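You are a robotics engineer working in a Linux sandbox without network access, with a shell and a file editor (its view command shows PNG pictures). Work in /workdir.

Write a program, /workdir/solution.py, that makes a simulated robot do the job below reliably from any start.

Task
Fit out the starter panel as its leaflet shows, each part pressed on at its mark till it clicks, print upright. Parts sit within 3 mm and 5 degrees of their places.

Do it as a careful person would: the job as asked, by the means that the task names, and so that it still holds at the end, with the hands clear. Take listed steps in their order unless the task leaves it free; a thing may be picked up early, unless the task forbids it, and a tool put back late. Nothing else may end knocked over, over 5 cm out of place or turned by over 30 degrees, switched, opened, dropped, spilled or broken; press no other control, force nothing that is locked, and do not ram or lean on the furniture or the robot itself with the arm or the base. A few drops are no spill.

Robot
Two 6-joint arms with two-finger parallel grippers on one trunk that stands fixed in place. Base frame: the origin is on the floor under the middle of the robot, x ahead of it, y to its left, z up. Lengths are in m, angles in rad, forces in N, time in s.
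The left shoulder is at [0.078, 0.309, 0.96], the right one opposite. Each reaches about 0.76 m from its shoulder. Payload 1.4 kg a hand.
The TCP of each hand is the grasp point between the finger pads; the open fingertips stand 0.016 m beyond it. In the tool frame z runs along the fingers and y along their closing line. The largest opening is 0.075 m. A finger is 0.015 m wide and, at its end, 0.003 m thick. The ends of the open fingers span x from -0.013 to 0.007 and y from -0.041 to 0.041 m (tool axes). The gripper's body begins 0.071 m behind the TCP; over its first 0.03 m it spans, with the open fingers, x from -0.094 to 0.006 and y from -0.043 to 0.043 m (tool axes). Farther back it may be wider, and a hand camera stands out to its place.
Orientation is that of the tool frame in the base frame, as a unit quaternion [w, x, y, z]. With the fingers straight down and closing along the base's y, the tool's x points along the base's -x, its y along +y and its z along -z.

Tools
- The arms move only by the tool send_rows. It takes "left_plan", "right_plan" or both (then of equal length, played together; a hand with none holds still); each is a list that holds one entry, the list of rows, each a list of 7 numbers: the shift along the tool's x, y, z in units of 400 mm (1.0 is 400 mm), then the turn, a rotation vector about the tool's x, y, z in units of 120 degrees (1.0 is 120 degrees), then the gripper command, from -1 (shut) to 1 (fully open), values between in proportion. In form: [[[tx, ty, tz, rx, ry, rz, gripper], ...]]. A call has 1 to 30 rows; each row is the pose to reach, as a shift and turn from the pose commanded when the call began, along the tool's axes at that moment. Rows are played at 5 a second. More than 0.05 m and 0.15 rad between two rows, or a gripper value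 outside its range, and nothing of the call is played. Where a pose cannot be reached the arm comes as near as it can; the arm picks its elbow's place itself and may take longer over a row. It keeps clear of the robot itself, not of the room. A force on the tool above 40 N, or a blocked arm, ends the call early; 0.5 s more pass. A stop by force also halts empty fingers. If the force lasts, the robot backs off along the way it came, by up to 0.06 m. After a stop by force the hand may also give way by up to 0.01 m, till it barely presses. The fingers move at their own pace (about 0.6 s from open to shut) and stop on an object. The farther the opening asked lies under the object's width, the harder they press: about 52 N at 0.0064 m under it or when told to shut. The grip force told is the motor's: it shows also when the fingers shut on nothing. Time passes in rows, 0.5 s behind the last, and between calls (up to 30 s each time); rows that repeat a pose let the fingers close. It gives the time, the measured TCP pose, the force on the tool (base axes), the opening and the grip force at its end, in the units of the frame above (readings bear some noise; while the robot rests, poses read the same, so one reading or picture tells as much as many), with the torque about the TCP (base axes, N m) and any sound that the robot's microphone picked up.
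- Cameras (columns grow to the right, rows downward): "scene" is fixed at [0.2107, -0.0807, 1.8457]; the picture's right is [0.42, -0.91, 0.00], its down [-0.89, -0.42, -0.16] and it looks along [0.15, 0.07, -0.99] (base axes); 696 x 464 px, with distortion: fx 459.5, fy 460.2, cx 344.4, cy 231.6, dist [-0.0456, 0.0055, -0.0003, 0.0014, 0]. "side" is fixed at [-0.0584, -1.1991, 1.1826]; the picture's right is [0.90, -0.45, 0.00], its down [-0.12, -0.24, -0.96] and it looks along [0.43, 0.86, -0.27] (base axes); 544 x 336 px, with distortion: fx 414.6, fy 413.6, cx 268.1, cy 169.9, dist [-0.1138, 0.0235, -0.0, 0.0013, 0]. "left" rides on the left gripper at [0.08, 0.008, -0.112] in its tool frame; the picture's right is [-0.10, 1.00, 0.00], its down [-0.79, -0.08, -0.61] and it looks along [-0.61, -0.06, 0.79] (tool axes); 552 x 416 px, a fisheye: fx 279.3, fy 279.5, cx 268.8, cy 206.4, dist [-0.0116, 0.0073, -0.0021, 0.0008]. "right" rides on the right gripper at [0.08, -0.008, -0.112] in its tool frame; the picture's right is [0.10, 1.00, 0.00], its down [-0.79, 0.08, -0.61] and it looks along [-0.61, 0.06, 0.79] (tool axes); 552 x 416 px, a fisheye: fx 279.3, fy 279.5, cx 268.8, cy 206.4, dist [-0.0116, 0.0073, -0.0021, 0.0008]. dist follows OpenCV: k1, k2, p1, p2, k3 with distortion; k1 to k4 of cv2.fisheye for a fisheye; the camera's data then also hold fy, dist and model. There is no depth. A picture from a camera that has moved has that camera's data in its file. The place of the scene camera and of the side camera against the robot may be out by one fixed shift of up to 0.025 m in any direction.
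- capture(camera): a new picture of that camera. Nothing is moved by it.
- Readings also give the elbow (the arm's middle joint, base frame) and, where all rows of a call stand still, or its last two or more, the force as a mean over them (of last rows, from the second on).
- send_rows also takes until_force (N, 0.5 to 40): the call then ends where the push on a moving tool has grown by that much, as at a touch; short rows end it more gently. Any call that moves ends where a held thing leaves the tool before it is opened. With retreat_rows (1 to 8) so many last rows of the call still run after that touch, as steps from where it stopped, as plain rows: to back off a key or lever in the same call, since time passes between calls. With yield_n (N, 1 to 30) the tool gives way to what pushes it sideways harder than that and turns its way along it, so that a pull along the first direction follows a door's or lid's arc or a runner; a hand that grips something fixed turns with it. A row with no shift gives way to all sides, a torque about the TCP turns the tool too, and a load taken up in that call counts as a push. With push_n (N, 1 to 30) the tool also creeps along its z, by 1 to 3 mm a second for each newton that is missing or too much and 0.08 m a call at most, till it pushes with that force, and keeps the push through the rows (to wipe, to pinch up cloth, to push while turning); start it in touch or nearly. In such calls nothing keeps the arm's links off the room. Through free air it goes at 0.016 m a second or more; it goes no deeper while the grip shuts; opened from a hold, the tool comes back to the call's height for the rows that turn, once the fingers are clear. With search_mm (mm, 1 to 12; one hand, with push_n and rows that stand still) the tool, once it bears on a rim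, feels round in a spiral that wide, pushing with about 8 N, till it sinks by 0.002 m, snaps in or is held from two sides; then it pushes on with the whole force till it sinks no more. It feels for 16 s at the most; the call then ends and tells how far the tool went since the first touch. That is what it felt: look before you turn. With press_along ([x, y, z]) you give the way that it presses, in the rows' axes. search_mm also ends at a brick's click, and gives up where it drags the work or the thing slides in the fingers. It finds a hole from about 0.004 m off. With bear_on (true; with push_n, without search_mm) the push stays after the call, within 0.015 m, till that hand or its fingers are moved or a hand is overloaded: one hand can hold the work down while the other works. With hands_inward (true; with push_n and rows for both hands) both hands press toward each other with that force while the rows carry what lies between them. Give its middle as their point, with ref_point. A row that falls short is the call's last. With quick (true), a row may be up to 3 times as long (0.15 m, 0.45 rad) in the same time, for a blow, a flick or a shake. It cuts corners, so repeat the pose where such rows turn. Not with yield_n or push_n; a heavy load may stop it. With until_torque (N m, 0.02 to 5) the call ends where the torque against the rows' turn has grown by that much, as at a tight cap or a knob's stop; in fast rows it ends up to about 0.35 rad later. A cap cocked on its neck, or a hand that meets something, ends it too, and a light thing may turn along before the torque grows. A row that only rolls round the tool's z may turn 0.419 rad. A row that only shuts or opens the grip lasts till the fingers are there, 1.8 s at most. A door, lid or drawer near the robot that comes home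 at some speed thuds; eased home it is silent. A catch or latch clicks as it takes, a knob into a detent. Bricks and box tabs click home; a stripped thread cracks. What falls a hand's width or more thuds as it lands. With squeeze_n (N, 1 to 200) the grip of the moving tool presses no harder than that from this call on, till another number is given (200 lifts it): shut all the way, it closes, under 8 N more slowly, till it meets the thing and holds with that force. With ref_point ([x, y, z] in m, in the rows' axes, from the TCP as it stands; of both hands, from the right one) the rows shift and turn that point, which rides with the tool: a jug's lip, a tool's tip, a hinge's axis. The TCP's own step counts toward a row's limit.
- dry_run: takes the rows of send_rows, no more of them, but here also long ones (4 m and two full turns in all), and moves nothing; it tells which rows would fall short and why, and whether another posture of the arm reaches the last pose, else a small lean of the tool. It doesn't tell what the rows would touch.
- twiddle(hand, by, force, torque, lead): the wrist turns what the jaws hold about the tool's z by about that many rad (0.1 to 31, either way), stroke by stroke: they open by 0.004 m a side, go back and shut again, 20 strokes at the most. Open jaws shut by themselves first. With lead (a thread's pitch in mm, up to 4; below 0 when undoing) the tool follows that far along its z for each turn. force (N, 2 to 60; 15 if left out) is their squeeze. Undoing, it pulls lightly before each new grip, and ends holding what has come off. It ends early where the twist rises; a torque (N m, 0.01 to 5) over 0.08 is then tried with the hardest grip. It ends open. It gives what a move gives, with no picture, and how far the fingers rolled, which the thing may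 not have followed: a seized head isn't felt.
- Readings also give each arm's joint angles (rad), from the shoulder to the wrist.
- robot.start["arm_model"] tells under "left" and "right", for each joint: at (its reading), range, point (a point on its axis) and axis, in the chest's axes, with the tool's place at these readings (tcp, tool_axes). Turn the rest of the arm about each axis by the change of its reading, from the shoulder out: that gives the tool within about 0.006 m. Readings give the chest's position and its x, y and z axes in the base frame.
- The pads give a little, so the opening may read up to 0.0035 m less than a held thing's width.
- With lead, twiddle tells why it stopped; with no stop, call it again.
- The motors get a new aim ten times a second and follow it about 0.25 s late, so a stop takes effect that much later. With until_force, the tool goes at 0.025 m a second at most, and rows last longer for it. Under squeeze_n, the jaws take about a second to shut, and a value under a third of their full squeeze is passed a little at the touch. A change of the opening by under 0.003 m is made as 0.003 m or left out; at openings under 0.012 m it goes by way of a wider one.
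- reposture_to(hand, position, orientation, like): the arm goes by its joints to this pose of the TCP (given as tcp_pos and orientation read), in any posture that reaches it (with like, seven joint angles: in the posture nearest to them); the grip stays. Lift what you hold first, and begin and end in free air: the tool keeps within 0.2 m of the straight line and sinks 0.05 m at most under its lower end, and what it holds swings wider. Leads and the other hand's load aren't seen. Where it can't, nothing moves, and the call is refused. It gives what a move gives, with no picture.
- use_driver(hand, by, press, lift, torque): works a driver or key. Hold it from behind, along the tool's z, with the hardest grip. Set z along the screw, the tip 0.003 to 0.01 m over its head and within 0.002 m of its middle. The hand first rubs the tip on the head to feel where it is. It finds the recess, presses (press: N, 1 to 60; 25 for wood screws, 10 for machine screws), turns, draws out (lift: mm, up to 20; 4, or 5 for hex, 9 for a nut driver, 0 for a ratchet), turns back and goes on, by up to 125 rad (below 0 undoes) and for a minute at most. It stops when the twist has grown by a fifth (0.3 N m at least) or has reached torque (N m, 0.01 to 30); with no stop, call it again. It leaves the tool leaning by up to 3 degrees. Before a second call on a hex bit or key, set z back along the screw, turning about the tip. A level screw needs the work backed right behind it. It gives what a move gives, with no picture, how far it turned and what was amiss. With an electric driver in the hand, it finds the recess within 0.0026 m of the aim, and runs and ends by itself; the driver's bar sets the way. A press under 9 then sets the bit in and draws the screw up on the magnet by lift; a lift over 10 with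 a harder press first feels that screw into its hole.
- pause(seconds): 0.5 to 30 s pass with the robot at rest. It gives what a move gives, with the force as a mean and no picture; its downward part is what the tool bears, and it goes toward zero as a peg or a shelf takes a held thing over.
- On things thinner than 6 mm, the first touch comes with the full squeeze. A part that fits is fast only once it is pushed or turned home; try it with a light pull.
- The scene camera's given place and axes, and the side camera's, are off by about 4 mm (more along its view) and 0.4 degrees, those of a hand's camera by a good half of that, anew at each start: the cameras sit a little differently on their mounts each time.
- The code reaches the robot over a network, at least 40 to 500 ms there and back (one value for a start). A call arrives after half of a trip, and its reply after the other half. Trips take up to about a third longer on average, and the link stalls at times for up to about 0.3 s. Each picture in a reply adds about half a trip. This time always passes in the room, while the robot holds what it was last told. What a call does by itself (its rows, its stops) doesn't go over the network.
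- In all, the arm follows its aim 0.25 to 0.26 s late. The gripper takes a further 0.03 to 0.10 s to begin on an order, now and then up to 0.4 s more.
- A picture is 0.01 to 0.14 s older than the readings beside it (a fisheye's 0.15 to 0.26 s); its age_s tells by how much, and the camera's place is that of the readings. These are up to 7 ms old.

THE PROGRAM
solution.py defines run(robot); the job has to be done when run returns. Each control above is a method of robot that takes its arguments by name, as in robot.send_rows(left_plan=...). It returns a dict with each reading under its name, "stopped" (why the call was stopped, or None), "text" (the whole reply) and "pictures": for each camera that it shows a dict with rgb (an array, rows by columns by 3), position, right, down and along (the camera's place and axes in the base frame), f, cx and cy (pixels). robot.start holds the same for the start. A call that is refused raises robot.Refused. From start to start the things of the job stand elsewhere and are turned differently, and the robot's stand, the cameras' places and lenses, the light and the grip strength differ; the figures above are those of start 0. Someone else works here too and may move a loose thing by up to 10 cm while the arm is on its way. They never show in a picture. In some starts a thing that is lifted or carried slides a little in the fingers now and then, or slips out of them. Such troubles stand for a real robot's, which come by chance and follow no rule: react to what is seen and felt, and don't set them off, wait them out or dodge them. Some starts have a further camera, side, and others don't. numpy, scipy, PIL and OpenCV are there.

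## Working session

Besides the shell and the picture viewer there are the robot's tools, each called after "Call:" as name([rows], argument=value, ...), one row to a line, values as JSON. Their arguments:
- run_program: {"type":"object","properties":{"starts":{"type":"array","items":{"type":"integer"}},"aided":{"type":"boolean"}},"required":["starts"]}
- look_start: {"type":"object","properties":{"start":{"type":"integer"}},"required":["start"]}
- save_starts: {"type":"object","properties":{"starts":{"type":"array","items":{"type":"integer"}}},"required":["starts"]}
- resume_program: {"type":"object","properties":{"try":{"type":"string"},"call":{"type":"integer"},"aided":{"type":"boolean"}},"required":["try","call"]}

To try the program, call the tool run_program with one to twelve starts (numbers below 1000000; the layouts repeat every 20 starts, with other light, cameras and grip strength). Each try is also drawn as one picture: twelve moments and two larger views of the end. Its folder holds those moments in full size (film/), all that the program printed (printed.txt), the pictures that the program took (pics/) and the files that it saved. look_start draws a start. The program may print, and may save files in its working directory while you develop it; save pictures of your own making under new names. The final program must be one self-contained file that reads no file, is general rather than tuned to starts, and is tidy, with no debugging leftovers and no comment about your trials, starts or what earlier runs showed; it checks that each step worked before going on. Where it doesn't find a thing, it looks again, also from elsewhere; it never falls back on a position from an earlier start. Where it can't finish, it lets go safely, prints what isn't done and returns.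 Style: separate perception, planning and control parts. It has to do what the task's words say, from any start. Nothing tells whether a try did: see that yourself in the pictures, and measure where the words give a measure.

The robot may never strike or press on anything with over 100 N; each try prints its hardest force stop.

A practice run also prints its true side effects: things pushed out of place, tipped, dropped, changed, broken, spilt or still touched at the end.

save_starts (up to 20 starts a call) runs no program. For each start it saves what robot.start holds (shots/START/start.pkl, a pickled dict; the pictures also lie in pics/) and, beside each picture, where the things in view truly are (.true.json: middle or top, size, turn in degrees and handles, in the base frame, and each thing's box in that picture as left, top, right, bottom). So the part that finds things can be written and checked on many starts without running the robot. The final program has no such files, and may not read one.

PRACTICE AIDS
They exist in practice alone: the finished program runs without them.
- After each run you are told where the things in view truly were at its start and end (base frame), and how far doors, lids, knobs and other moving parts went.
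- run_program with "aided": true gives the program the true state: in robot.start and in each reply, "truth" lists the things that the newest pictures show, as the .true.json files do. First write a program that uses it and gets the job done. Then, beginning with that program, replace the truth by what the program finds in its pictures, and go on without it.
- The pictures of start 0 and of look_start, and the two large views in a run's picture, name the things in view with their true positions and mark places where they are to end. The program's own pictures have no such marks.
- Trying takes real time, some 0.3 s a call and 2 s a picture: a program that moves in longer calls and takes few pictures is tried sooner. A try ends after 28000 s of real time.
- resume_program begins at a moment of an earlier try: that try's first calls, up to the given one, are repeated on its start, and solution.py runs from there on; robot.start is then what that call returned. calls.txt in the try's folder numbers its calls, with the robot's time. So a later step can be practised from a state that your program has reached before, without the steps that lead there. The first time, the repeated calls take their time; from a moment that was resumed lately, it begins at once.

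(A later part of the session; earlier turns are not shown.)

```bash
cd /workdir; cat src/e_vision.py src/f_calibration.py
```

```text
# =============================================================================
# Perception: pictures, and fitting the models' edges to them
# =============================================================================

class View:
    """One picture with its lens, its camera's pose in the world and its usable pixels."""

    def __init__(self, picture, T):
        self.rgb = np.asarray(picture["rgb"], np.float32)
        self.T = T
        self.fisheye = picture.get("model") == "fisheye"
        self.focal = np.array([picture["f"], picture.get("fy", picture["f"])])
        self.centre = np.array([picture["cx"], picture["cy"]])
        self.dist = np.array(picture.get("dist", np.zeros(5)), float)
        self.usable = np.zeros(self.rgb.shape[:2], np.uint8)
        self.usable[2:-2, 2:-2] = 1
        if self.fisheye:
            rows, columns = np.indices(self.usable.shape)
            self.usable[np.hypot(columns - self.centre[0], rows - self.centre[1]) > 0.97 * self.focal[0]] = 0

    @property
    def eye(self):
        return self.T[:3, 3]

    def project(self, points):
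        x, y, z = np.moveaxis((points - self.eye) @ self.T[:3, :3], -1, 0)
        k = self.dist
        if self.fisheye:
            r = np.hypot(x, y) + 1e-12
            t = np.minimum(np.arctan2(r, z), 1.6)
            s = t * t
            scale = t * (1 + s * (k[0] + s * (k[1] + s * (k[2] + s * k[3])))) / r
            u, v = x * scale, y * scale
        else:
            z = np.maximum(z, 0.5 * np.hypot(x, y) + 1e-9)
            x, y = x / z, y / z
            s = x * x + y * y
            scale = 1 + s * (k[0] + s * (k[1] + s * k[4]))
            u = x * scale + 2 * k[2] * x * y + k[3] * (s + 2 * x * x)
            v = y * scale + k[2] * (s + 2 * y * y) + 2 * k[3] * x * y
        return np.stack([u, v], -1) * self.focal + self.centre

    def rays(self, pixels):
        K = np.array([[self.focal[0], 0, self.centre[0]], [0, self.focal[1], self.centre[1]], [0, 0, 1]])
        undistort = cv2.fisheye.undistortPoints if self.fisheye else cv2.undistortPoints
        flat = undistort(np.array(pixels, float).reshape(-1, 1, 2), K, self.dist)[:, 0]
        return unit(np.c_[flat, np.ones(len(flat))]) @ self.T[:3, :3].T

    def sees(self, points):
        return lookup(self.usable, self.project(points)) > 0

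    def block(self, corners, margin=2):
        """Rule out the pixels that a convex solid with these corners covers."""
        share = np.linspace(0, 1, 7)[:, None, None, None]
        pixels = self.project((corners[:, None] * share + corners[None] * (1 - share)).reshape(-1, 3))
        hull = cv2.convexHull(pixels.round().astype(np.int32))
        cv2.fillConvexPoly(self.usable, hull, 0)
        cv2.polylines(self.usable, [hull], True, 0, 2 * margin)

    def block_hand(self, tool, gap):
        for side in SIDES:
            for corners in finger_corners(side, gap):
                self.block(apply(tool, corners))
        self.block(apply(tool, np.where(CORNER_SIGNS, (7, 65, -62), (-94, -65, -140)) * MM))


def lookup(image, pixels):
    """Nearest-pixel values; places beyond the picture read its border."""
    columns = np.clip(pixels[..., 0] + 0.5, 0, image.shape[1] - 1).astype(int)
    rows = np.clip(pixels[..., 1] + 0.5, 0, image.shape[0] - 1).astype(int)
    return image[rows, columns]


class Outline:
    """The edge samples of some bodies that one view shows, and the contrast due at each."""

    STEP = 0.5

    def __init__(self, view, bodies, others):
        self.view = view
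        points = np.vstack([apply(b.T, b.shape.edge_points) for b in bodies])
        tangents = np.vstack([b.shape.edge_tangents @ b.T[:3, :3].T for b in bodies])
        printed = np.concatenate([b.shape.edge_printed for b in bodies])
        everything = list(bodies) + list(others)
        reach = np.linalg.norm(points - view.eye, axis=1)
        rays = (points - view.eye) / reach[:, None]
        across = np.cross(rays, tangents)
        length = np.linalg.norm(across, axis=1)
        keep = np.flatnonzero(view.sees(points) & (length > 0.25))
        keep = keep[cast(everything, view.eye, rays[keep], True)[0] > reach[keep] - 1.2 * MM]
        self.points, self.tangents, self.printed = points[keep], tangents[keep], printed[keep]
        aside = unit(across[keep]) * 1.3 / view.focal[0]
        (_, before, _), (_, after, _) = (cast(everything, view.eye, unit(rays[keep] + s * aside)) for s in (-1, 1))
        known = (np.minimum(before, after) >= 0) & (np.maximum(before, after) != PAINT["unknown"])
        contrast = np.log((PAINT_RGB[after] + 15) / (PAINT_RGB[before] + 15)) * known[:, None]
        brightness = contrast.mean(1)
        hue = contrast - brightness[:, None]
        self.brighter = np.sign(brightness) * (np.abs(brightness) > 0.75)
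        self.hue = unit(hue) * (np.linalg.norm(hue, axis=1, keepdims=True) > 0.2)
        self.weight = length[keep] * np.where((before != after) | self.printed, 1.0, 0.5)

    def measure(self, G, frame, reach):
        """With the bodies moved by G: how each sample shifts across its edge (pixels) for a twist
        about `frame`, and the edge strength (0 to 1) in steps across it, up to `reach` pixels."""
        view = self.view
        points, tangents = apply(G, self.points), self.tangents @ G[:3, :3].T
        across = unit(np.cross(points - view.eye, tangents))
        pixels, ahead, beside = view.project(np.array([points, points + 1e-4 * tangents, points + 1e-4 * across]))
        along = unit(ahead - pixels)
        normal = along[:, ::-1] * (1, -1)
        gain = ((beside - pixels) * normal).sum(1, keepdims=True) / 1e-4
        normal = normal * np.sign(gain)
        push = (np.abs(gain) * across) @ frame[:3, :3]
        jacobian = np.c_[push, np.cross(apply(inverse(frame), points), push)]

        offsets = np.arange(-reach - 3, reach + 3.01, self.STEP)
        grid = pixels[:, None] + normal[:, None] * offsets[:, None]
        profile = sum(cv2.remap(view.rgb, (grid + k * along[:, None]).astype(np.float32), None, cv2.INTER_LINEAR)
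                      for k in (-1.2, 0, 1.2)) / 3
        taps = np.arange(-4, 5)
        kernel = taps * np.exp(-taps ** 2 / 5.0)
        slope = cv2.filter2D(profile, -1, (kernel / (kernel @ taps) / self.STEP)[None])
        slope /= cv2.blur(profile, (25, 1), borderType=cv2.BORDER_REPLICATE) + 15
        brightness = slope.mean(2)
        wrong_way = brightness * self.brighter[:, None] < 0
        strength = np.abs(brightness) * np.where(wrong_way, 0.15, 1.0)
        hue_change = np.einsum("nkc,nc->nk", slope, self.hue)
        strength = np.maximum(strength * np.where(self.hue.any(1), 0.5, 1.0)[:, None] + 1.2 * hue_change, 0)
        if self.printed.any():
            level = cv2.GaussianBlur(profile[self.printed].mean(2), (5, 1), 1.0) + 15
            rims = np.roll(level, 4, 1), np.roll(level, -4, 1)
            strength[self.printed] = np.maximum((rims[0] + rims[1] - np.abs(rims[0] - rims[1]) / 2) / 2 / level - 1, 0)
        strength = strength * lookup(view.usable, grid)
        return jacobian, (strength / (strength + 0.06))[:, 6:-6]

    @classmethod
    def peaks(cls, strength, spread):
        """Offset and height of the most likely edge along each profile."""
        offsets = (np.arange(strength.shape[1]) - strength.shape[1] // 2)[1:-1] * cls.STEP
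        left, middle, right = strength[:, :-2], strength[:, 1:-1], strength[:, 2:]
        crest = (middle >= left) & (middle > right)
        best = (middle ** 2 * crest * np.exp(-0.5 * (offsets / spread) ** 2)).argmax(1)
        left, middle, right, crest = (a[np.arange(len(best)), best] for a in (left, middle, right, crest))
        fraction = np.clip(0.5 * (left - right) / (left - 2 * middle + right - 1e-9), -1, 1)
        return offsets[best] + cls.STEP * fraction, middle * crest


class Fit:
    """Moves bodies as one till their edges lie on those in the views.

    `doubt` is how far they may be out, as the deviations or the covariance of a twist about `frame`.
    Afterwards G is the motion in the world, `match` the share of the edges that were found and
    `information` what the edges tell about the twist."""

    def __init__(self, views, bodies, others, frame, doubt):
        self.frame = frame
        self.root = np.diag(doubt) if np.ndim(doubt) == 1 else np.linalg.cholesky(doubt)
        self.prior = np.linalg.inv(self.root @ self.root.T)
        self.twist, self.information = np.zeros(6), np.zeros((6, 6))
        self.match = self.support = 0.0
        for searching in (True, False):
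            moved = [Body(b.shape, self.G @ b.T) for b in bodies]
            self.traced_at = self.G
            self.outlines = [o for o in (Outline(v, moved, others) for v in views) if len(o.points) > 5]
            if not self.outlines:
                return
            self.weight = np.concatenate([o.weight for o in self.outlines])
            if searching:
                self._search()
            for spread in (3.0, 2.0) if searching else (1.5, 1.0):
                self._refine(spread)

    @property
    def G(self):
        return self.frame @ from_twist(self.twist) @ inverse(self.frame)

    @property
    def covariance(self):
        return np.linalg.inv(self.information + self.prior)

    def _measure(self, reach):
        results = [o.measure(self.G @ inverse(self.traced_at), self.frame, reach) for o in self.outlines]
        return np.vstack([r[0] for r in results]), np.vstack([r[1] for r in results])

    def _search(self):
        """Random search over the whole range of doubt, so that nearby wrong edges don't trap the fit."""
        doubt = np.percentile(np.linalg.norm(self._measure(1)[0] @ self.root, axis=1), 80)
        if doubt < 1:
            return
        reach = int(min(2.5 * doubt + 2, 36))
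        jacobian, strength = self._measure(reach)
        pick = slice(None, None, len(jacobian) // 300 + 1)
        jacobian, strength, weight = jacobian[pick] @ self.root, strength[pick], self.weight[pick]
        random = np.random.default_rng(0)
        best = np.zeros((1, 6))
        for scale in (1.0, 0.5, 0.25, 0.12):
            blur = max(0.6, 0.3 * scale * min(doubt, 12)) / Outline.STEP
            soft = cv2.dilate(strength.astype(np.float32) ** 2, np.ones((1, 2 * int(blur / 2) + 1)))
            soft = cv2.GaussianBlur(soft, (6 * int(blur) + 1, 1), blur)
            soft[:, [0, -1]] = 0
            trials = np.vstack([best, best[random.integers(len(best), size=500)] + scale * random.normal(size=(500, 6))])
            index = np.clip((trials @ jacobian.T + reach) / Outline.STEP + 0.5, 0, soft.shape[1] - 1).astype(int)
            score = soft[np.arange(len(soft)), index] @ weight / weight.sum() - 0.003 * (trials ** 2).sum(1)
            best = trials[np.argsort(-score)[:10]]
        self.twist = self.root @ best[0]

    def _refine(self, spread):
        jacobian, strength = self._measure(int(2 * spread + 1))
        offsets, height = Outline.peaks(strength, spread)
        trust = self.weight * np.clip((height - 0.12) / 0.3, 0, 1)
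        noise = 0.4 ** 2 * max(3.0, trust.sum() / 60)
        step = np.zeros(6)
        for _ in range(4):
            weight = trust / (1 + ((offsets - jacobian @ step) / (0.6 * spread)) ** 2) ** 2 / noise
            self.information = jacobian.T @ (weight[:, None] * jacobian)
            step = self.covariance @ (jacobian.T @ (weight * offsets) - self.prior @ self.twist)
        self.twist = to_twist(from_twist(step) @ from_twist(self.twist))
        self.support = trust @ np.exp(-0.5 * ((offsets - jacobian @ step) / 0.7) ** 2)
        self.match = self.support / self.weight.sum()


# =============================================================================
# Perception: where the panel is, and where the arms truly are
# =============================================================================

def camera_pose(picture):
    return pose(turn(rotvec(np.c_[picture["right"], picture["down"], picture["along"]])), picture["position"])


def contrast_maps(rgb, usable, cell):
    """Local contrast in brightness and in warmth of colour, for a map with cells of this size."""
    level = np.log(rgb.astype(np.float32) + 15)
    usable = usable.astype(np.float32)
    maps = []
    for values, reach in ((0.6 * level.mean(2), 0.02), (level[..., 0] - level[..., 2], 0.05)):
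        mean = cv2.GaussianBlur(values * usable, (0, 0), reach / cell)
        mean /= cv2.GaussianBlur(usable, (0, 0), reach / cell) + 1e-6
        maps.append(np.clip(values - mean, -0.3, 0.3) * usable)
    return np.dstack(maps)


def search_panel(view, reach, heights, yaws, cell=6 * MM):
    """Where the panel on its board matches a view best, by the pattern seen from above: (score, pose)."""
    def grid(half):
        return np.dstack(np.meshgrid(np.arange(-half, half + 1), np.arange(-half, half + 1), [0])) * cell

    half, slack = int(0.42 / cell), int(reach / cell)
    eye = 100 * Z
    paints = cast([PANEL, BOARD, TABLE], eye, unit(grid(half).reshape(-1, 3) - eye))[1]
    pattern = PAINT_RGB[paints].reshape(2 * half + 1, -1, 3)
    pattern = contrast_maps(pattern, np.ones(pattern.shape[:2]), cell)
    best = (0.0, pose())
    for height in heights:
        pixels = view.project(grid(half + slack) + height * Z).astype(np.float32)
        usable = lookup(view.usable, pixels)
        seen = contrast_maps(cv2.remap(cv2.blur(view.rgb, (3, 3)), pixels, None, cv2.INTER_LINEAR), usable, cell)
        for yaw in yaws:
            turned = cv2.warpAffine(pattern, cv2.getRotationMatrix2D((half, half), -float(yaw), 1), pattern.shape[:2])
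            _, score, _, place = cv2.minMaxLoc(cv2.matchTemplate(seen, turned, cv2.TM_CCORR) / (turned ** 2).sum())
            if score > best[0]:
                best = (score, pose(about(Z, yaw), (*(np.array(place) - slack) * cell, height)))
    return best


def find_fingertips(views, mount):
    """Where the open fingers' tips are in the camera's frame: they are dark in all of the views."""
    view = views[0]
    silhouette = np.percentile([v.rgb.max(2) for v in views], 85, axis=0)
    pixels = []
    for tip in Calibration.FINGERTIPS:
        u, v = view.project(apply(view.T @ inverse(mount), tip)).round().astype(int)
        window = cv2.resize(silhouette[v - 20:v + 20, u - 20:u + 20], None, fx=4, fy=4)
        _, labels = cv2.connectedComponents((window < np.percentile(window, [3, 70]).mean()).astype(np.uint8))
        rows, columns = np.nonzero(labels == np.bincount(labels[-1], minlength=2)[1:].argmax() + 1)
        end = rows < rows.min() + 16
        pixels.append((np.array([columns[end].mean(), rows[end].mean()]) - 81.5) / 4 + (u, v))
    to_tool = mount[:3, :3] @ view.T[:3, :3].T
    rays = view.rays(pixels) @ to_tool.T
    rays /= rays[:, 2:]
    tips = mount[:3, 3] + rays * np.ptp(Calibration.FINGERTIPS[:, 1]) / np.ptp(rays[:, 1])
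    if np.abs(tips - Calibration.FINGERTIPS).max() < 9 * MM:
        return apply(inverse(mount), tips)
    return None


class Calibration:
    """Learns from sightings of the panel how an arm's joint readings place its hand in the world.

    The unknowns, six of each: the robot's place, the joints' zeros, the camera's seat on the hand, the
    joints' sag under weight and their play."""

    USUAL = np.r_[np.zeros(18), 0.0007, 0.0007, 0.0005, 0.01, 0.009, 0.01, 0.0018, 0.0005, 0.0005, 0.0018, 0.0018, 0.0015]
    SIGMA = np.r_[0.02, 0.02, 0.02, 0.005, 0.008, 0.02, 0.015, 0.012, 0.012, 0.04, 0.03, 0.045, [0.003] * 3, [0.005] * 3,
                  1e-4, 4e-4, 6e-4, 0.004, 0.004, 0.004, [0.001] * 6]
    NOISE = np.diag([0.6 * MM] * 3 + [0.003] * 3) ** 2
    FINGERTIPS = np.array([(5, -39, 15.5), (5, 39, 15.5)]) * MM

    def __init__(self, kinematics, base, mount):
        self.kinematics, self.first_base, self.first_mount = kinematics, base, mount
        self.base, self.mount = base, mount
        self.values, self.covariance = self.prior = self.USUAL, np.diag(self.SIGMA ** 2)
        self.sightings, self.fingertips = [], None

    def _loads(self, q, drift, pressing=0):
        torques = self.kinematics.weight_torques(q) - pressing
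        resting = np.tanh(torques / 0.08)
        return torques, resting - (1 - np.abs(resting)) * drift

    def true_angles(self, q, drift=0, pressing=0):
        """`drift` tells for each joint (-1 to 1) which way it last moved, `pressing` its torque on what the hand touches."""
        torques, play = self._loads(q, drift, pressing)
        return q + self.values[6:12] + self.values[18:24] * torques + self.values[24:] * play

    def tool(self, q, drift=0, pressing=0):
        return self.base @ self.kinematics.forward(self.true_angles(q, drift, pressing))

    def jacobian(self, q, point):
        """As the kinematics', in the world's axes."""
        return np.kron(np.eye(2), self.base[:3, :3]) @ self.kinematics.jacobian(self.true_angles(q), point)

    def joints(self, T):
        """The readings at which the tool has these poses in the world."""
        q = self.kinematics.backward(inverse(self.base) @ T)
        return 2 * q - self.true_angles(q)

    def _sensitivity(self, q, drift):
        """Camera poses for a batch of readings, and their twists (own axes) for a change of each unknown."""
        cameras = self.tool(q, drift) @ self.mount
        to_camera = np.zeros((len(q), 6, 6))
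        to_camera[:, :3, :3] = to_camera[:, 3:, 3:] = np.swapaxes(cameras[:, :3, :3], 1, 2)
        by_base = np.tile(np.eye(6), (len(q), 1, 1))
        by_mount = by_base.copy()
        by_base[:, :3, 3:] = np.cross(cameras[:, None, :3, 3], np.eye(3))
        by_joint = to_camera @ self.jacobian(q, self.mount[:3, 3])
        torques, play = self._loads(q, drift)
        return cameras, np.concatenate(
            [to_camera @ by_base, by_joint, by_mount, by_joint * torques[:, None], by_joint * play[:, None]], 2)

    def doubt(self, q):
        """Covariance of the camera's pose at these readings, as a twist in its own axes."""
        slopes = self._sensitivity(q[None], 0)[1][0]
        return slopes @ self.covariance @ slopes.T + self.NOISE

    def learn(self, q, drift, camera, information):
        """Take in one measured camera pose, with what the picture told about it."""
        self.sightings.append((q, drift, camera, np.linalg.solve(np.eye(6) + information @ self.NOISE, information)))
        self.solve()

    def loosen(self, distance):
        """Allow for the board, which lies loose, having shifted by about that far since the last sighting."""
        leeway = np.r_[distance, distance, 0, 0, 0, 3 * distance, [0.0007] * 6, np.zeros(18)]
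        self.values, self.covariance = self.prior = self.values, self.covariance + np.diag(leeway ** 2)
        self.sightings, self.fingertips = [], None

    def solve(self):
        usual, firmness = self.prior[0], np.linalg.inv(self.prior[1])
        q, drift, seen, weights = (np.array(column) for column in zip(*self.sightings))
        for round_ in range(4):
            cameras, slopes = self._sensitivity(q, drift)
            errors = np.linalg.inv(cameras) @ seen
            errors = np.c_[errors[:, :3, 3], rotvec(errors[:, :3, :3])]
            misfit = np.einsum("ni,nij,nj->n", errors, weights, errors) * (round_ > 0)
            weighted = np.swapaxes(slopes, 1, 2) @ (weights / (1 + misfit / 12)[:, None, None])
            normal = (weighted @ slopes).sum(0) + firmness
            pull = np.einsum("nij,nj->i", weighted, errors) - firmness @ (self.values - usual)
            if self.fingertips is not None:
                for tip, due in zip(self.fingertips, apply(inverse(self.mount), self.FINGERTIPS)):
                    slope = np.c_[np.eye(3), np.cross(tip, np.eye(3))] / (0.5 * MM)
                    normal[12:18, 12:18] += slope.T @ slope
                    pull[12:18] += slope.T @ (due - tip) / (0.5 * MM)
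            self.covariance = np.linalg.inv(normal)
            self.values = self.values + self.covariance @ pull
            self.base = from_twist(self.values[:6]) @ self.first_base
            self.mount = self.first_mount @ from_twist(self.values[12:18])
```

```bash
cd /workdir; cat src/k_arm.py src/d_robot.py dev/y0.py dev/mk.sh dev/build.sh
```

```text
# =============================================================================
# Control: one arm, steered by its joints
# =============================================================================

class Setback(Exception):
    """A step went wrong in a way that a fresh look and another attempt may mend."""


class Lag:
    """How far ahead of the soft, sticky joints their aims have to be; learnt from moves through free air.

    The unknowns, six of each: the joints' friction, their droop, and an offset of the commanded pose."""

    FRICTION = np.array([3.5, 5.5, 7, 9.5, 10.5, 11]) * 0.001
    SIGMA = np.r_[0.3 * FRICTION, [0.003] * 6, [0.7 * MM] * 3, [0.002] * 3]
    FRICTION_BY_LOAD = np.array([0.1, 0.125, 0.1, 0.08, 0.11, 0.1])
    DROOP_BY_WEIGHT = np.array([0, 0.03, 0, 0, 0.06, 0])

    def __init__(self, kinematics):
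        self.kinematics = kinematics
        self.values, self.covariance = np.r_[self.FRICTION, np.zeros(12)], np.diag(self.SIGMA ** 2)

    def _slopes(self, q, direction):
        return np.c_[np.diag(direction), np.eye(6), np.linalg.pinv(self.kinematics.jacobian(q, PAD))]

    def lead(self, q, direction, torques):
        """For joints to move in these directions (0: to rest easy) while they put these torques on a load."""
        weight = self.kinematics.weight_torques(q)
        effort = torques - self.DROOP_BY_WEIGHT * weight + direction * self.FRICTION_BY_LOAD * np.abs(weight - torques)
        return self._slopes(q, direction) @ self.values + effort / JOINT_STIFFNESS

    def learn(self, q, direction, surprise):
        slopes, surprise = self._slopes(q, direction)[direction != 0], surprise[direction != 0]
        noise = (slopes[:, 12:] * self.SIGMA[12:] ** 2) @ slopes[:, 12:].T + 0.0015 ** 2 * np.eye(len(slopes))
        self.covariance += np.diag((0.07 * self.SIGMA) ** 2)
        spread = slopes @ self.covariance @ slopes.T
        misfit = surprise @ np.linalg.solve(spread + noise, surprise)
        gain = self.covariance @ slopes.T @ np.linalg.inv(spread + noise * max(misfit / 12, 1) ** 2)
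        self.values += gain @ surprise
        self.covariance -= gain @ slopes @ self.covariance


class Arm:
    """Sends rows that make the joints follow given angles."""

    REST = np.zeros(6)

    def __init__(self, robot, hand):
        self.robot, self.hand = robot, hand
        self.kinematics = Kinematics(hand)
        self.lag, self.calibration, self.correction = Lag(self.kinematics), None, pose()
        self.q, self.drift, self.torques = np.zeros((3, 6))
        self.aim, self.opening, self.burden, self.clicked = None, FULL_GAP, 0.0, False
        self.read(robot.start)

    def read(self, reply):
        """Take in a reply.  The joints read in coarse steps; the places of the tool and the elbow refine them."""
        w, *xyz = reply[self.hand + "_orientation"]
        self.told = pose(Rotation.from_quat([*xyz, w]).as_matrix(), reply[self.hand + "_tcp_pos"])
        q = self.kinematics.refine(np.delete(reply[self.hand + "_joint angles"], 2), self.told[:3, 3], reply[self.hand + "_elbow"])
        self.drift = np.clip(self.drift + (q - self.q) / 0.002, -1, 1)
        self.q, self.gap = q, reply[self.hand + "_finger_gap"]
        for sound in re.findall("snap|click|pop", str(reply.get("heard"))):
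            self.clicked = sound != "pop"

    @property
    def tool(self):
        """The tool's pose in the world, as corrected by the last picture."""
        return self.correction @ self.calibration.tool(self.q, self.drift, self.torques)

    @property
    def centred(self):
        """The readings with each joint in the middle of its play."""
        return self.q - self._play(self.q, self.drift)

    def joints(self, tool):
        return self.calibration.joints(inverse(self.correction) @ tool)

    def jacobian(self, point):
        return self.calibration.jacobian(self.q, point)

    def _play(self, q, direction):
        return self.calibration.true_angles(q) - self.calibration.true_angles(q, direction) if self.calibration else 0

    def _aim(self, q, direction):
        lifting = self.burden * self.kinematics.jacobian(q, PAD)[2]
        return q + self._play(q, direction) + self.lag.lead(q, direction, self.torques + lifting)

    def _resume(self):
        """Command the pose that the arm has, so that rows count from a known pose again."""
        self.aim, T = self.q, self.kinematics.forward(self.q)
        x, y, z, w = Rotation.from_matrix(T[:3, :3]).as_quat().tolist()
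        with contextlib.suppress(self.robot.Refused):
            self.read(self.robot.reposture_to(hand=self.hand, position=T[:3, 3].tolist(), orientation=[w, x, y, z],
                                              like=np.insert(self.q, 2, 0).tolist()))

    def _send(self, aims, pace=1.0):
        """Lead the joints' aims through these angles, at that share of the top speed."""
        if self.aim is None:
            self._resume()
        steps, last = [], self.aim
        for aim in np.clip(aims, JOINT_LOW + 0.003, JOINT_HIGH - 0.003):
            poses = self.kinematics.forward(np.linspace(last, aim, 9))
            moves = np.linalg.inv(poses[:-1]) @ poses[1:]
            size = max(np.linalg.norm(moves[:, :3, 3], axis=1).max() / 0.046,
                       np.linalg.norm(rotvec(moves[:, :3, :3]), axis=1).max() / 0.135)
            steps += list(np.linspace(last, aim, int(8 * size / pace) + 2)[1:])
            last = aim
        for first in range(0, len(steps), 20):
            chunk = steps[first:first + 20]
            moves = inverse(self.kinematics.forward(self.aim)) @ self.kinematics.forward(chunk)
            rows = np.c_[moves[:, :3, 3] / 0.4, rotvec(moves[:, :3, :3]) / np.radians(120),
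                         np.full(len(chunk), np.clip(2 * self.opening / FULL_GAP - 1, -1, 1))]
            try:
                reply = self.robot.send_rows(**{self.hand + "_plan": [rows.tolist()]})
            except self.robot.Refused as refusal:
                raise Setback(f"the {self.hand} arm refused a move: {refusal}") from None
            self.read(reply)
            self.aim = chunk[-1]
            if reply["stopped"] or any("out of reach" in key for key in reply):
                self.aim, self.torques = None, self.REST
                raise Setback(f"the {self.hand} arm fell short: {reply['stopped'] or 'out of reach'}")

    def follow(self, waypoints, pace=1.0):
        """Move through free air along these readings."""
        self.torques = self.REST
        aims, last = [], self.centred
        for q in waypoints:
            travel = q - last
            direction = np.clip(travel / 0.004, -1, 1)
            under_way = last + travel * min(0.03 / (np.abs(travel).max() + 1e-9), 0.3)
            aims += [self._aim(under_way, direction), self._aim(q, direction)]
            last = q
        self._send(aims + aims[-1:] * 2, pace)
        note(follow=(self.hand, last - travel, last, self.aim, self.q))
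        note("f%.1f" % (apart(self.kinematics.forward(last), self.kinematics.forward(self.centred))[0] * 1000), end=" ")
        if np.abs(travel).max() > 0.2:
            self.lag.learn(last, direction * (np.abs(travel) > 0.015), last - self.centred)

    def _step(self, step, urge=0.0, pace=1.0):
        """Move some joints a little, with an extra urge against sticking, while the others rest."""
        before = self.centred
        self._send([self._aim(before + step + urge * np.sign(step), np.sign(step))] * 2, pace)
        note(nudge=(self.hand, before, before + step, self.aim, self.centred))
        return (self.centred - before) * np.sign(step) < 0.4 * np.abs(step)

    def steer(self, tool, tolerance, point=PAD, weights=PLAIN_WEIGHTS):
        """Go slowly to a nearby pose, till a point of the tool frame misses its place by a weighted twist this small."""
        q, urge = self.joints(tool), np.zeros(6)
        if np.abs(q - self.q).max() > 0.7:
            raise Setback(f"the {self.hand} hand's goal has moved too far")
        if self.torques.any() or np.linalg.norm(PLAIN_WEIGHTS @ self.jacobian(point) @ (q - self.centred)) > 6 * MM:
            self.follow([q], 0.35)
        for _ in range(6):
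            jacobian = weights @ self.jacobian(point)
            error = jacobian @ (q - self.centred)
            step = plan_nudge(jacobian, error)
            note("%.1f" % (np.linalg.norm(error) * 1000), end=" ")
            if np.linalg.norm(error) < tolerance or not step.any() or urge.max() > 0.007:
                break
            urge += 0.0025 * self._step(step, urge)
        if np.linalg.norm(jacobian @ (q - self.centred)) > 5 * MM:
            raise Setback(f"something is in the way of the {self.hand} hand")

    def lower(self, point, height):
        """Lower a point of the tool frame by the shoulder alone, so that its way there is certain."""
        step = SHOULDER * max(height / -self.jacobian(point)[2, 1], LEAST_STEPS[1])
        if self._step(step).any():
            self._step(step, 0.005)

    def stir(self, point, offset):
        """Urge a point of the tool frame round a place beside it in a narrowing spiral, so lightly that anything stops it."""
        spiral = np.r_[0.3, 0.65, np.linspace(1, 0, 38)] * np.exp(1j * np.linspace(0, 7 * np.pi, 40))
        jacobian = self.jacobian(point)[:2]
        compliance = jacobian * LIGHT_JOINTS / JOINT_STIFFNESS
        forces = 1.3 * np.c_[spiral.real, spiral.imag] + np.clip(np.linalg.solve(compliance @ jacobian.T, offset), -1, 1)
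        steps = forces @ compliance
        self._send([self._aim(self.centred + step, np.sign(change)) for step, change in zip(steps, np.diff(steps, axis=0, prepend=0))])

    def press(self, point, force, sink=0.7 * MM, straight=True):
        """Bear with this force (world axes) on what a point of the tool frame rests on, and follow it so far straight down."""
        jacobian = self.jacobian(point)
        before = self.calibration.true_angles(self.q, self.drift, self.torques)
        self.torques = force @ jacobian[:3]
        give = self.calibration.true_angles(self.q, self.drift, self.torques) - before
        if not straight:
            return self._step(SHOULDER * (max(jacobian[2] @ give, 0) / -jacobian[2, 1] + 0.002), pace=0.3)
        step = -sink * np.linalg.pinv(jacobian, 0.01)[:, 2] - give
        self._send([self._aim(self.centred + step, np.clip(step / LEAST_STEPS, -1, 1))] * 2, 0.3)

    def relax(self):
        self.torques = self.REST
        self._step(self.REST, pace=0.3)

    def grip(self, opening):
        if self.torques.any():
            self.relax()
        self.opening = opening
        self._send([self._aim(self.centred, self.REST)] * 5)


# =============================================================================
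# The robot's kinematics and hull, in its own base frame.  All take batches.
# =============================================================================

JOINT_LOW = np.array([-2.583, -1.536, 0.5, -1.536, 0.035, -2.059])
JOINT_HIGH = np.array([3.019, 2.059, 2.9, 1.536, 3.107, 2.059])
JOINT_STIFFNESS = np.array([80.0, 80, 80, 10, 10, 10])
PARKED = np.array([-0.6, 0.05, 1.6, 1.3, 1.57, 0.0])
FULL_GAP = 0.075
SHOULDER_BEAM = Shape([box("black", (-80, 160), 900, (830, 885))], spacing=1)


def spin(axis, angles):
    """Rotations about the x (0), y (1) or z (2) axis."""
    R = np.zeros(np.shape(angles) + (3, 3))
    a, b = (axis + 1) % 3, (axis + 2) % 3
    R[..., axis, axis] = 1
    R[..., a, a] = R[..., b, b] = np.cos(angles)
    R[..., b, a] = np.sin(angles)
    R[..., a, b] = -R[..., b, a]
    return R


class Kinematics:
    """A yaw joint, three pitch joints, a side swing and a roll."""

    OFFSET, UPPER_ARM, FOREARM, FOREARM_BEND, WRIST = 0.02, 0.264, 0.25224, 0.24017, 0.074
    TCP = np.array([0.044, 0, 0.1664])

    def __init__(self, hand):
        self.sign = 1 if hand == "right" else -1
        self.foot = np.array([0.06, -0.3 * self.sign, 0.96])

    def chain(self, q):
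        """The tool's pose, and a point on the axis and the axis of each joint."""
        q = np.moveaxis(np.asarray(q, float), -1, 0)
        yaw = spin(2, self.sign * q[0])
        shoulder = self.foot + self.OFFSET * yaw[..., 0]
        elbow = shoulder + self.UPPER_ARM * (yaw @ spin(1, q[1]))[..., 2]
        wrist = elbow + self.FOREARM * (yaw @ spin(1, q[1] + q[2] - self.FOREARM_BEND))[..., 2]
        pitched = yaw @ spin(1, q[1] + q[2] + q[3])
        swing = wrist + self.WRIST * pitched[..., 2]
        R = pitched @ spin(0, self.sign * (q[4] - np.pi / 2)) @ spin(2, self.sign * q[5])
        T = np.zeros(R.shape[:-2] + (4, 4))
        T[..., :3, :3], T[..., :3, 3], T[..., 3, 3] = R, swing + R @ self.TCP, 1
        points = np.stack([self.foot + 0 * shoulder, shoulder, elbow, wrist, swing, swing], -2)
        axes = np.stack([self.sign * yaw[..., 2]] + [yaw[..., 1]] * 3
                        + [self.sign * pitched[..., 0], self.sign * R[..., 2]], -2)
        return T, points, axes

    def forward(self, q):
        return self.chain(q)[0]

    def backward(self, T):
        """Joint angles for tool poses; they lie outside the joints' ranges where a pose is out of reach."""
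        R = T[..., :3, :3]
        x, y, z = np.moveaxis(T[..., :3, 3] - R @ self.TCP - self.foot, -1, 0)
        yaw = np.arctan2(y, x)
        R = spin(2, -yaw) @ R
        pitch = np.arctan2(R[..., 0, 2], R[..., 2, 2]) % (2 * np.pi)
        swing = np.arcsin(np.clip(-R[..., 1, 2], -1, 1))
        roll = np.arctan2(R[..., 1, 0], R[..., 1, 1])
        out, up = np.hypot(x, y) - self.OFFSET - self.WRIST * np.sin(pitch), z - self.WRIST * np.cos(pitch)
        a, b = self.UPPER_ARM, self.FOREARM
        bend = np.arccos(np.clip((out ** 2 + up ** 2 - a ** 2 - b ** 2) / (2 * a * b), -1, 1))
        lean = np.arctan2(out, up) - np.arctan2(b * np.sin(bend), a + b * np.cos(bend))
        elbow = bend + self.FOREARM_BEND
        return np.stack([self.sign * yaw, lean, elbow, pitch - lean - elbow,
                         np.pi / 2 + self.sign * swing, self.sign * roll], -1)

    def jacobian(self, q, point):
        """Velocity of a point (given in the tool frame) and the tool's spin, for each joint."""
        T, points, axes = self.chain(q)
        lever = (T[..., :3, :3] @ point + T[..., :3, 3])[..., None, :] - points
        return np.swapaxes(np.concatenate([np.cross(axes, lever), axes], -1), -1, -2)

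    def refine(self, q, tcp, elbow):
        """The angles near q that put the TCP and the elbow at these places."""
        T, points, axes = self.chain(q)
        slopes = np.r_[self.jacobian(q, np.zeros(3))[:3], np.cross(axes, points[2] - points).T * (np.arange(6) < 2)]
        error = np.r_[tcp - T[:3, 3], elbow - points[2]]
        return q + np.clip(np.linalg.solve(slopes.T @ slopes + 0.02 * np.eye(6), slopes.T @ error), -0.0015, 0.0015)

    def weight_torques(self, q):
        """Roughly the torque (N m) that the arm's own weight puts on each joint."""
        T, points, axes = self.chain(q)
        hand = T[..., :3, :3] @ (-0.044, 0, -0.09) + T[..., :3, 3]
        torques = 0
        for place, weight, joints in ((hand, 10, 6), (points[..., 3, :], 13, 3), (points[..., 2, :], 12, 2)):
            torques = torques - weight * np.cross(axes, place[..., None, :] - points)[..., 2] * (np.arange(6) < joints)
        return torques

    def link_spheres(self, q):
        """Centres and radii of spheres round the wrist and the forearm."""
        _, points, axes = self.chain(q)
        elbow, wrist, swing = (points[..., k, :] for k in (2, 3, 4))
        centres = [swing - 0.04 * self.sign * axes[..., 4, :], wrist, 0.75 * wrist + 0.25 * elbow, (wrist + elbow) / 2]
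        return np.stack(centres, -2), np.array([0.04, 0.045, 0.045, 0.045])


def joint_slack(q):
    """How far (rad) the joints are from the nearest end of their ranges; the roll, which needs less, counts thrice."""
    return (np.minimum(q - JOINT_LOW, JOINT_HIGH - q) * (1, 1, 1, 1, 1, 3)).min(-1)


# A finger in sections, from its tip up: tool z, its span in tool x and its thickness (mm); and its convex hull.
FINGER_SECTIONS = np.array([(16, -5, 6, 3), (-11, -31, 6, 6.4), (-32, -52, 6, 15.5), (-46, -94, 6, 22), (-64, -94, 6, 24)])
FINGER_HULL = np.array([(16, -6, 7, 3), (-46, -94, 7, 20), (-64, -94, 7, 24)])


def finger_section(z):
    return [np.interp(-z, -FINGER_HULL[:, 0], FINGER_HULL[:, k]) for k in (1, 2, 3)]


def finger_corners(side, gap):
    """The corners of each stretch of one finger, in the tool frame."""
    rings = np.array([[(x, side * (gap / MM / 2 + y), z) for x in (back, front) for y in (0, thickness)]
                      for z, back, front, thickness in FINGER_SECTIONS]) * MM
    return [np.vstack(pair) for pair in zip(rings, rings[1:])]


def hand_spheres():
    """Spheres that fill the shut hand: centres, radii, and the finger (-1, 1, or 0 for none) each moves with."""
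    spheres = [(x, y, -74, 13, 0) for x in (-83, -57, -31, -5) for y in (-33, -11, 11, 33)]
    spheres += [(-44, 0, z, 34, 0) for z in (-110, -138, -166)] + [(84, 0, -117, 22, 0), (35, 0, -112, 10, 0)]
    for z in (14.5, 9, 2, -6, -15, -26, -38, -53):
        back, front, thickness = finger_section(z)
        radius = thickness / 2
        count = int(np.ceil((front - back - thickness) / max(7, 1.3 * radius))) + 1
        spheres += [(x, side * radius, z, radius, side)
                    for x in np.linspace(back + 1.4 * radius, front - radius, count) for side in SIDES]
    spheres = np.array(spheres, float)
    return spheres[:, :3] * MM, spheres[:, 3] * MM, spheres[:, 4]


HAND_CENTRES, HAND_RADII, HAND_SIDES = hand_spheres()
FINGER_EDGES = np.array([(x * MM, side, z * MM) for z in range(16, -46, -4) for x in finger_section(z)[:2] for side in SIDES])

# ---- dev
import pickle,time,sys,builtins
np.set_printoptions(suppress=True,linewidth=200,precision=1)
cv2.setNumThreads(1)
OUT=open('out.txt','w'); LOGF=[open('log00.pkl','wb')]; CUR={}; N=[0]; CELL=[None]; T0=time.time(); SB=[0]
CAP_MIN=90; CAP_CALLS=1800; CAP_SB=3; ONLY=None; GO_ON=True
RNG=np.random.default_rng()
class Cap(BaseException): pass
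class Skip(BaseException): pass
def print(*a,file=None,**k):
    if file: builtins.print(*a,file=file,**k)
def variant():
    v=bool(RNG.random()<.5); note('   variant',v); return v
def flush():
    if LOGF[-1].tell()>30e6: LOGF.append(open('log%02d.pkl'%len(LOGF),'wb'))
    if CUR: pickle.dump(dict(CUR),LOGF[-1]); LOGF[-1].flush(); CUR.clear()
def note(*a,end='\n',look=None,move=None,setback=0,**k):
    if a: print(*a,file=OUT,flush=True,end=end)
    CUR.update(k)
    if setback:
        SB[0]+=1
        if SB[0]>CAP_SB: raise Skip()
    if look:
        c,v=look; a=c.arm; CELL[0]=c
        CUR.update(T=v.T,tool=a.tool,q=a.q,drift=a.drift,gap=a.gap,torques=a.torques,match=v.match,parts=[(p.kind.name,p.T,p.seated,p.facing) for p in c.scene.parts],load=c.scene.parts.index(c.load) if c.load else None,leaflet=c.scene.leaflet and c.scene.leaflet.T,
                   cal={h:(x.values,x.base,x.mount) for h,x in c.calibrations.items()})
        if c.scene.parts or v.match<.45: note('    #%d m%.2f e%.1f'%(N[0],v.match,1000*np.linalg.norm(apply(v.T,[0,0,.15])-apply(CUR['before'],[0,0,.15]))),end='')
    if move:
        s,m=move; s=[x is s for x in STEPS].index(True); CUR['step']=s
        note('STEP',s,m.part.kind.name,m.hold.hand,'press' if m.pressing else 'down','cost %.1f'%m.cost,'at',m.part.middle*1000,'up',m.part.T[2,:3],'z',(m.part.T@m.hold.reach)[:3,2],'pad',apply(m.hold.grasp,PAD)*1000,'y',m.hold.grasp[:3,1],'#',N[0],'cpu %.0f'%time.process_time(),'min %.0f'%((time.time()-T0)/60))
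class Rec:
    def __init__(s,r): s.r=r; s.start=r.start; s.Refused=r.Refused
    def __getattr__(s,n):
        def f(**k):
            if N[0]>CAP_CALLS or time.time()-T0>60*CAP_MIN: raise Cap()
            flush(); N[0]+=1; rep=getattr(s.r,n)(**k); r=dict(rep); r.pop('text',0)
            if n=='capture':
                p=dict(r['pictures'][k['camera']]); p['rgb']=cv2.imencode('.jpg',np.asarray(p['rgb']),[1,97,cv2.IMWRITE_JPEG_SAMPLING_FACTOR,0x111111])[1]; r['pictures']=p
            CUR.update(n=N[0],kind=n,rep=r,cam=k.get('camera'),held=CELL[0] and CELL[0].load and CELL[0].load.kind.name,tq=CELL[0] and CELL[0].arm.torques)
            odd={x:rep[x] for x in rep if x not in s.start and x!='truth' and 'mean' not in x and 'allow' not in x and 'stop' not in x}
            if n!='capture' and (odd or rep.get('stopped')): note('   !!',N[0],odd,rep.get('stopped'))
            return rep
        return f
def run(robot):
    import traceback
    CUR.update(n=0,kind='start',rep={k:v for k,v in robot.start.items() if k!='pictures'}); res=''
    try:
        cell=Workcell(Rec(robot)); cell.start_up(); note('MISSING',[k.name for k in cell.scene.missing])
        for i,step in enumerate(STEPS):
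            if ONLY and i not in ONLY: continue
            if step.base and not any(p.kind is step.base.kind for p in cell.scene.fitted): continue
            SB[0]=0
            try: ok=do_step(cell,step)
            except Skip: ok=False
            except Exception:
                note(traceback.format_exc()); ok=False; res+='E'
                if res.count('E')>1: raise
            res+=('.' if not SB[0] else str(SB[0])) if ok else 'F'
            if not ok:
                note('FAILED',i)
                if not GO_ON: break
        cell.free_hand(step); cell.park()
    except Cap: note('CAP'); res+=' cap'
    except Exception: note(traceback.format_exc()); res+=' exc'
    finally: flush(); note('END calls',N[0],'cpu %.0f'%time.process_time()); builtins.print(res,N[0],'calls %.0f min'%((time.time()-T0)/60))
#!/bin/bash
cd /workdir; bash dev/build.sh; (echo "import os; os.environ['OPENBLAS_NUM_THREADS']='1'"; cat dev/lib.py; for f in "$@"; do cat dev/$f.py; done) > solution.py; python -m py_compile solution.py
#!/bin/bash
cd /workdir; cat src/[a-z]_*.py > dev/lib.py; (cat dev/lib.py; echo; echo "def note(*a,**k): pass") > dev/libn.py
```

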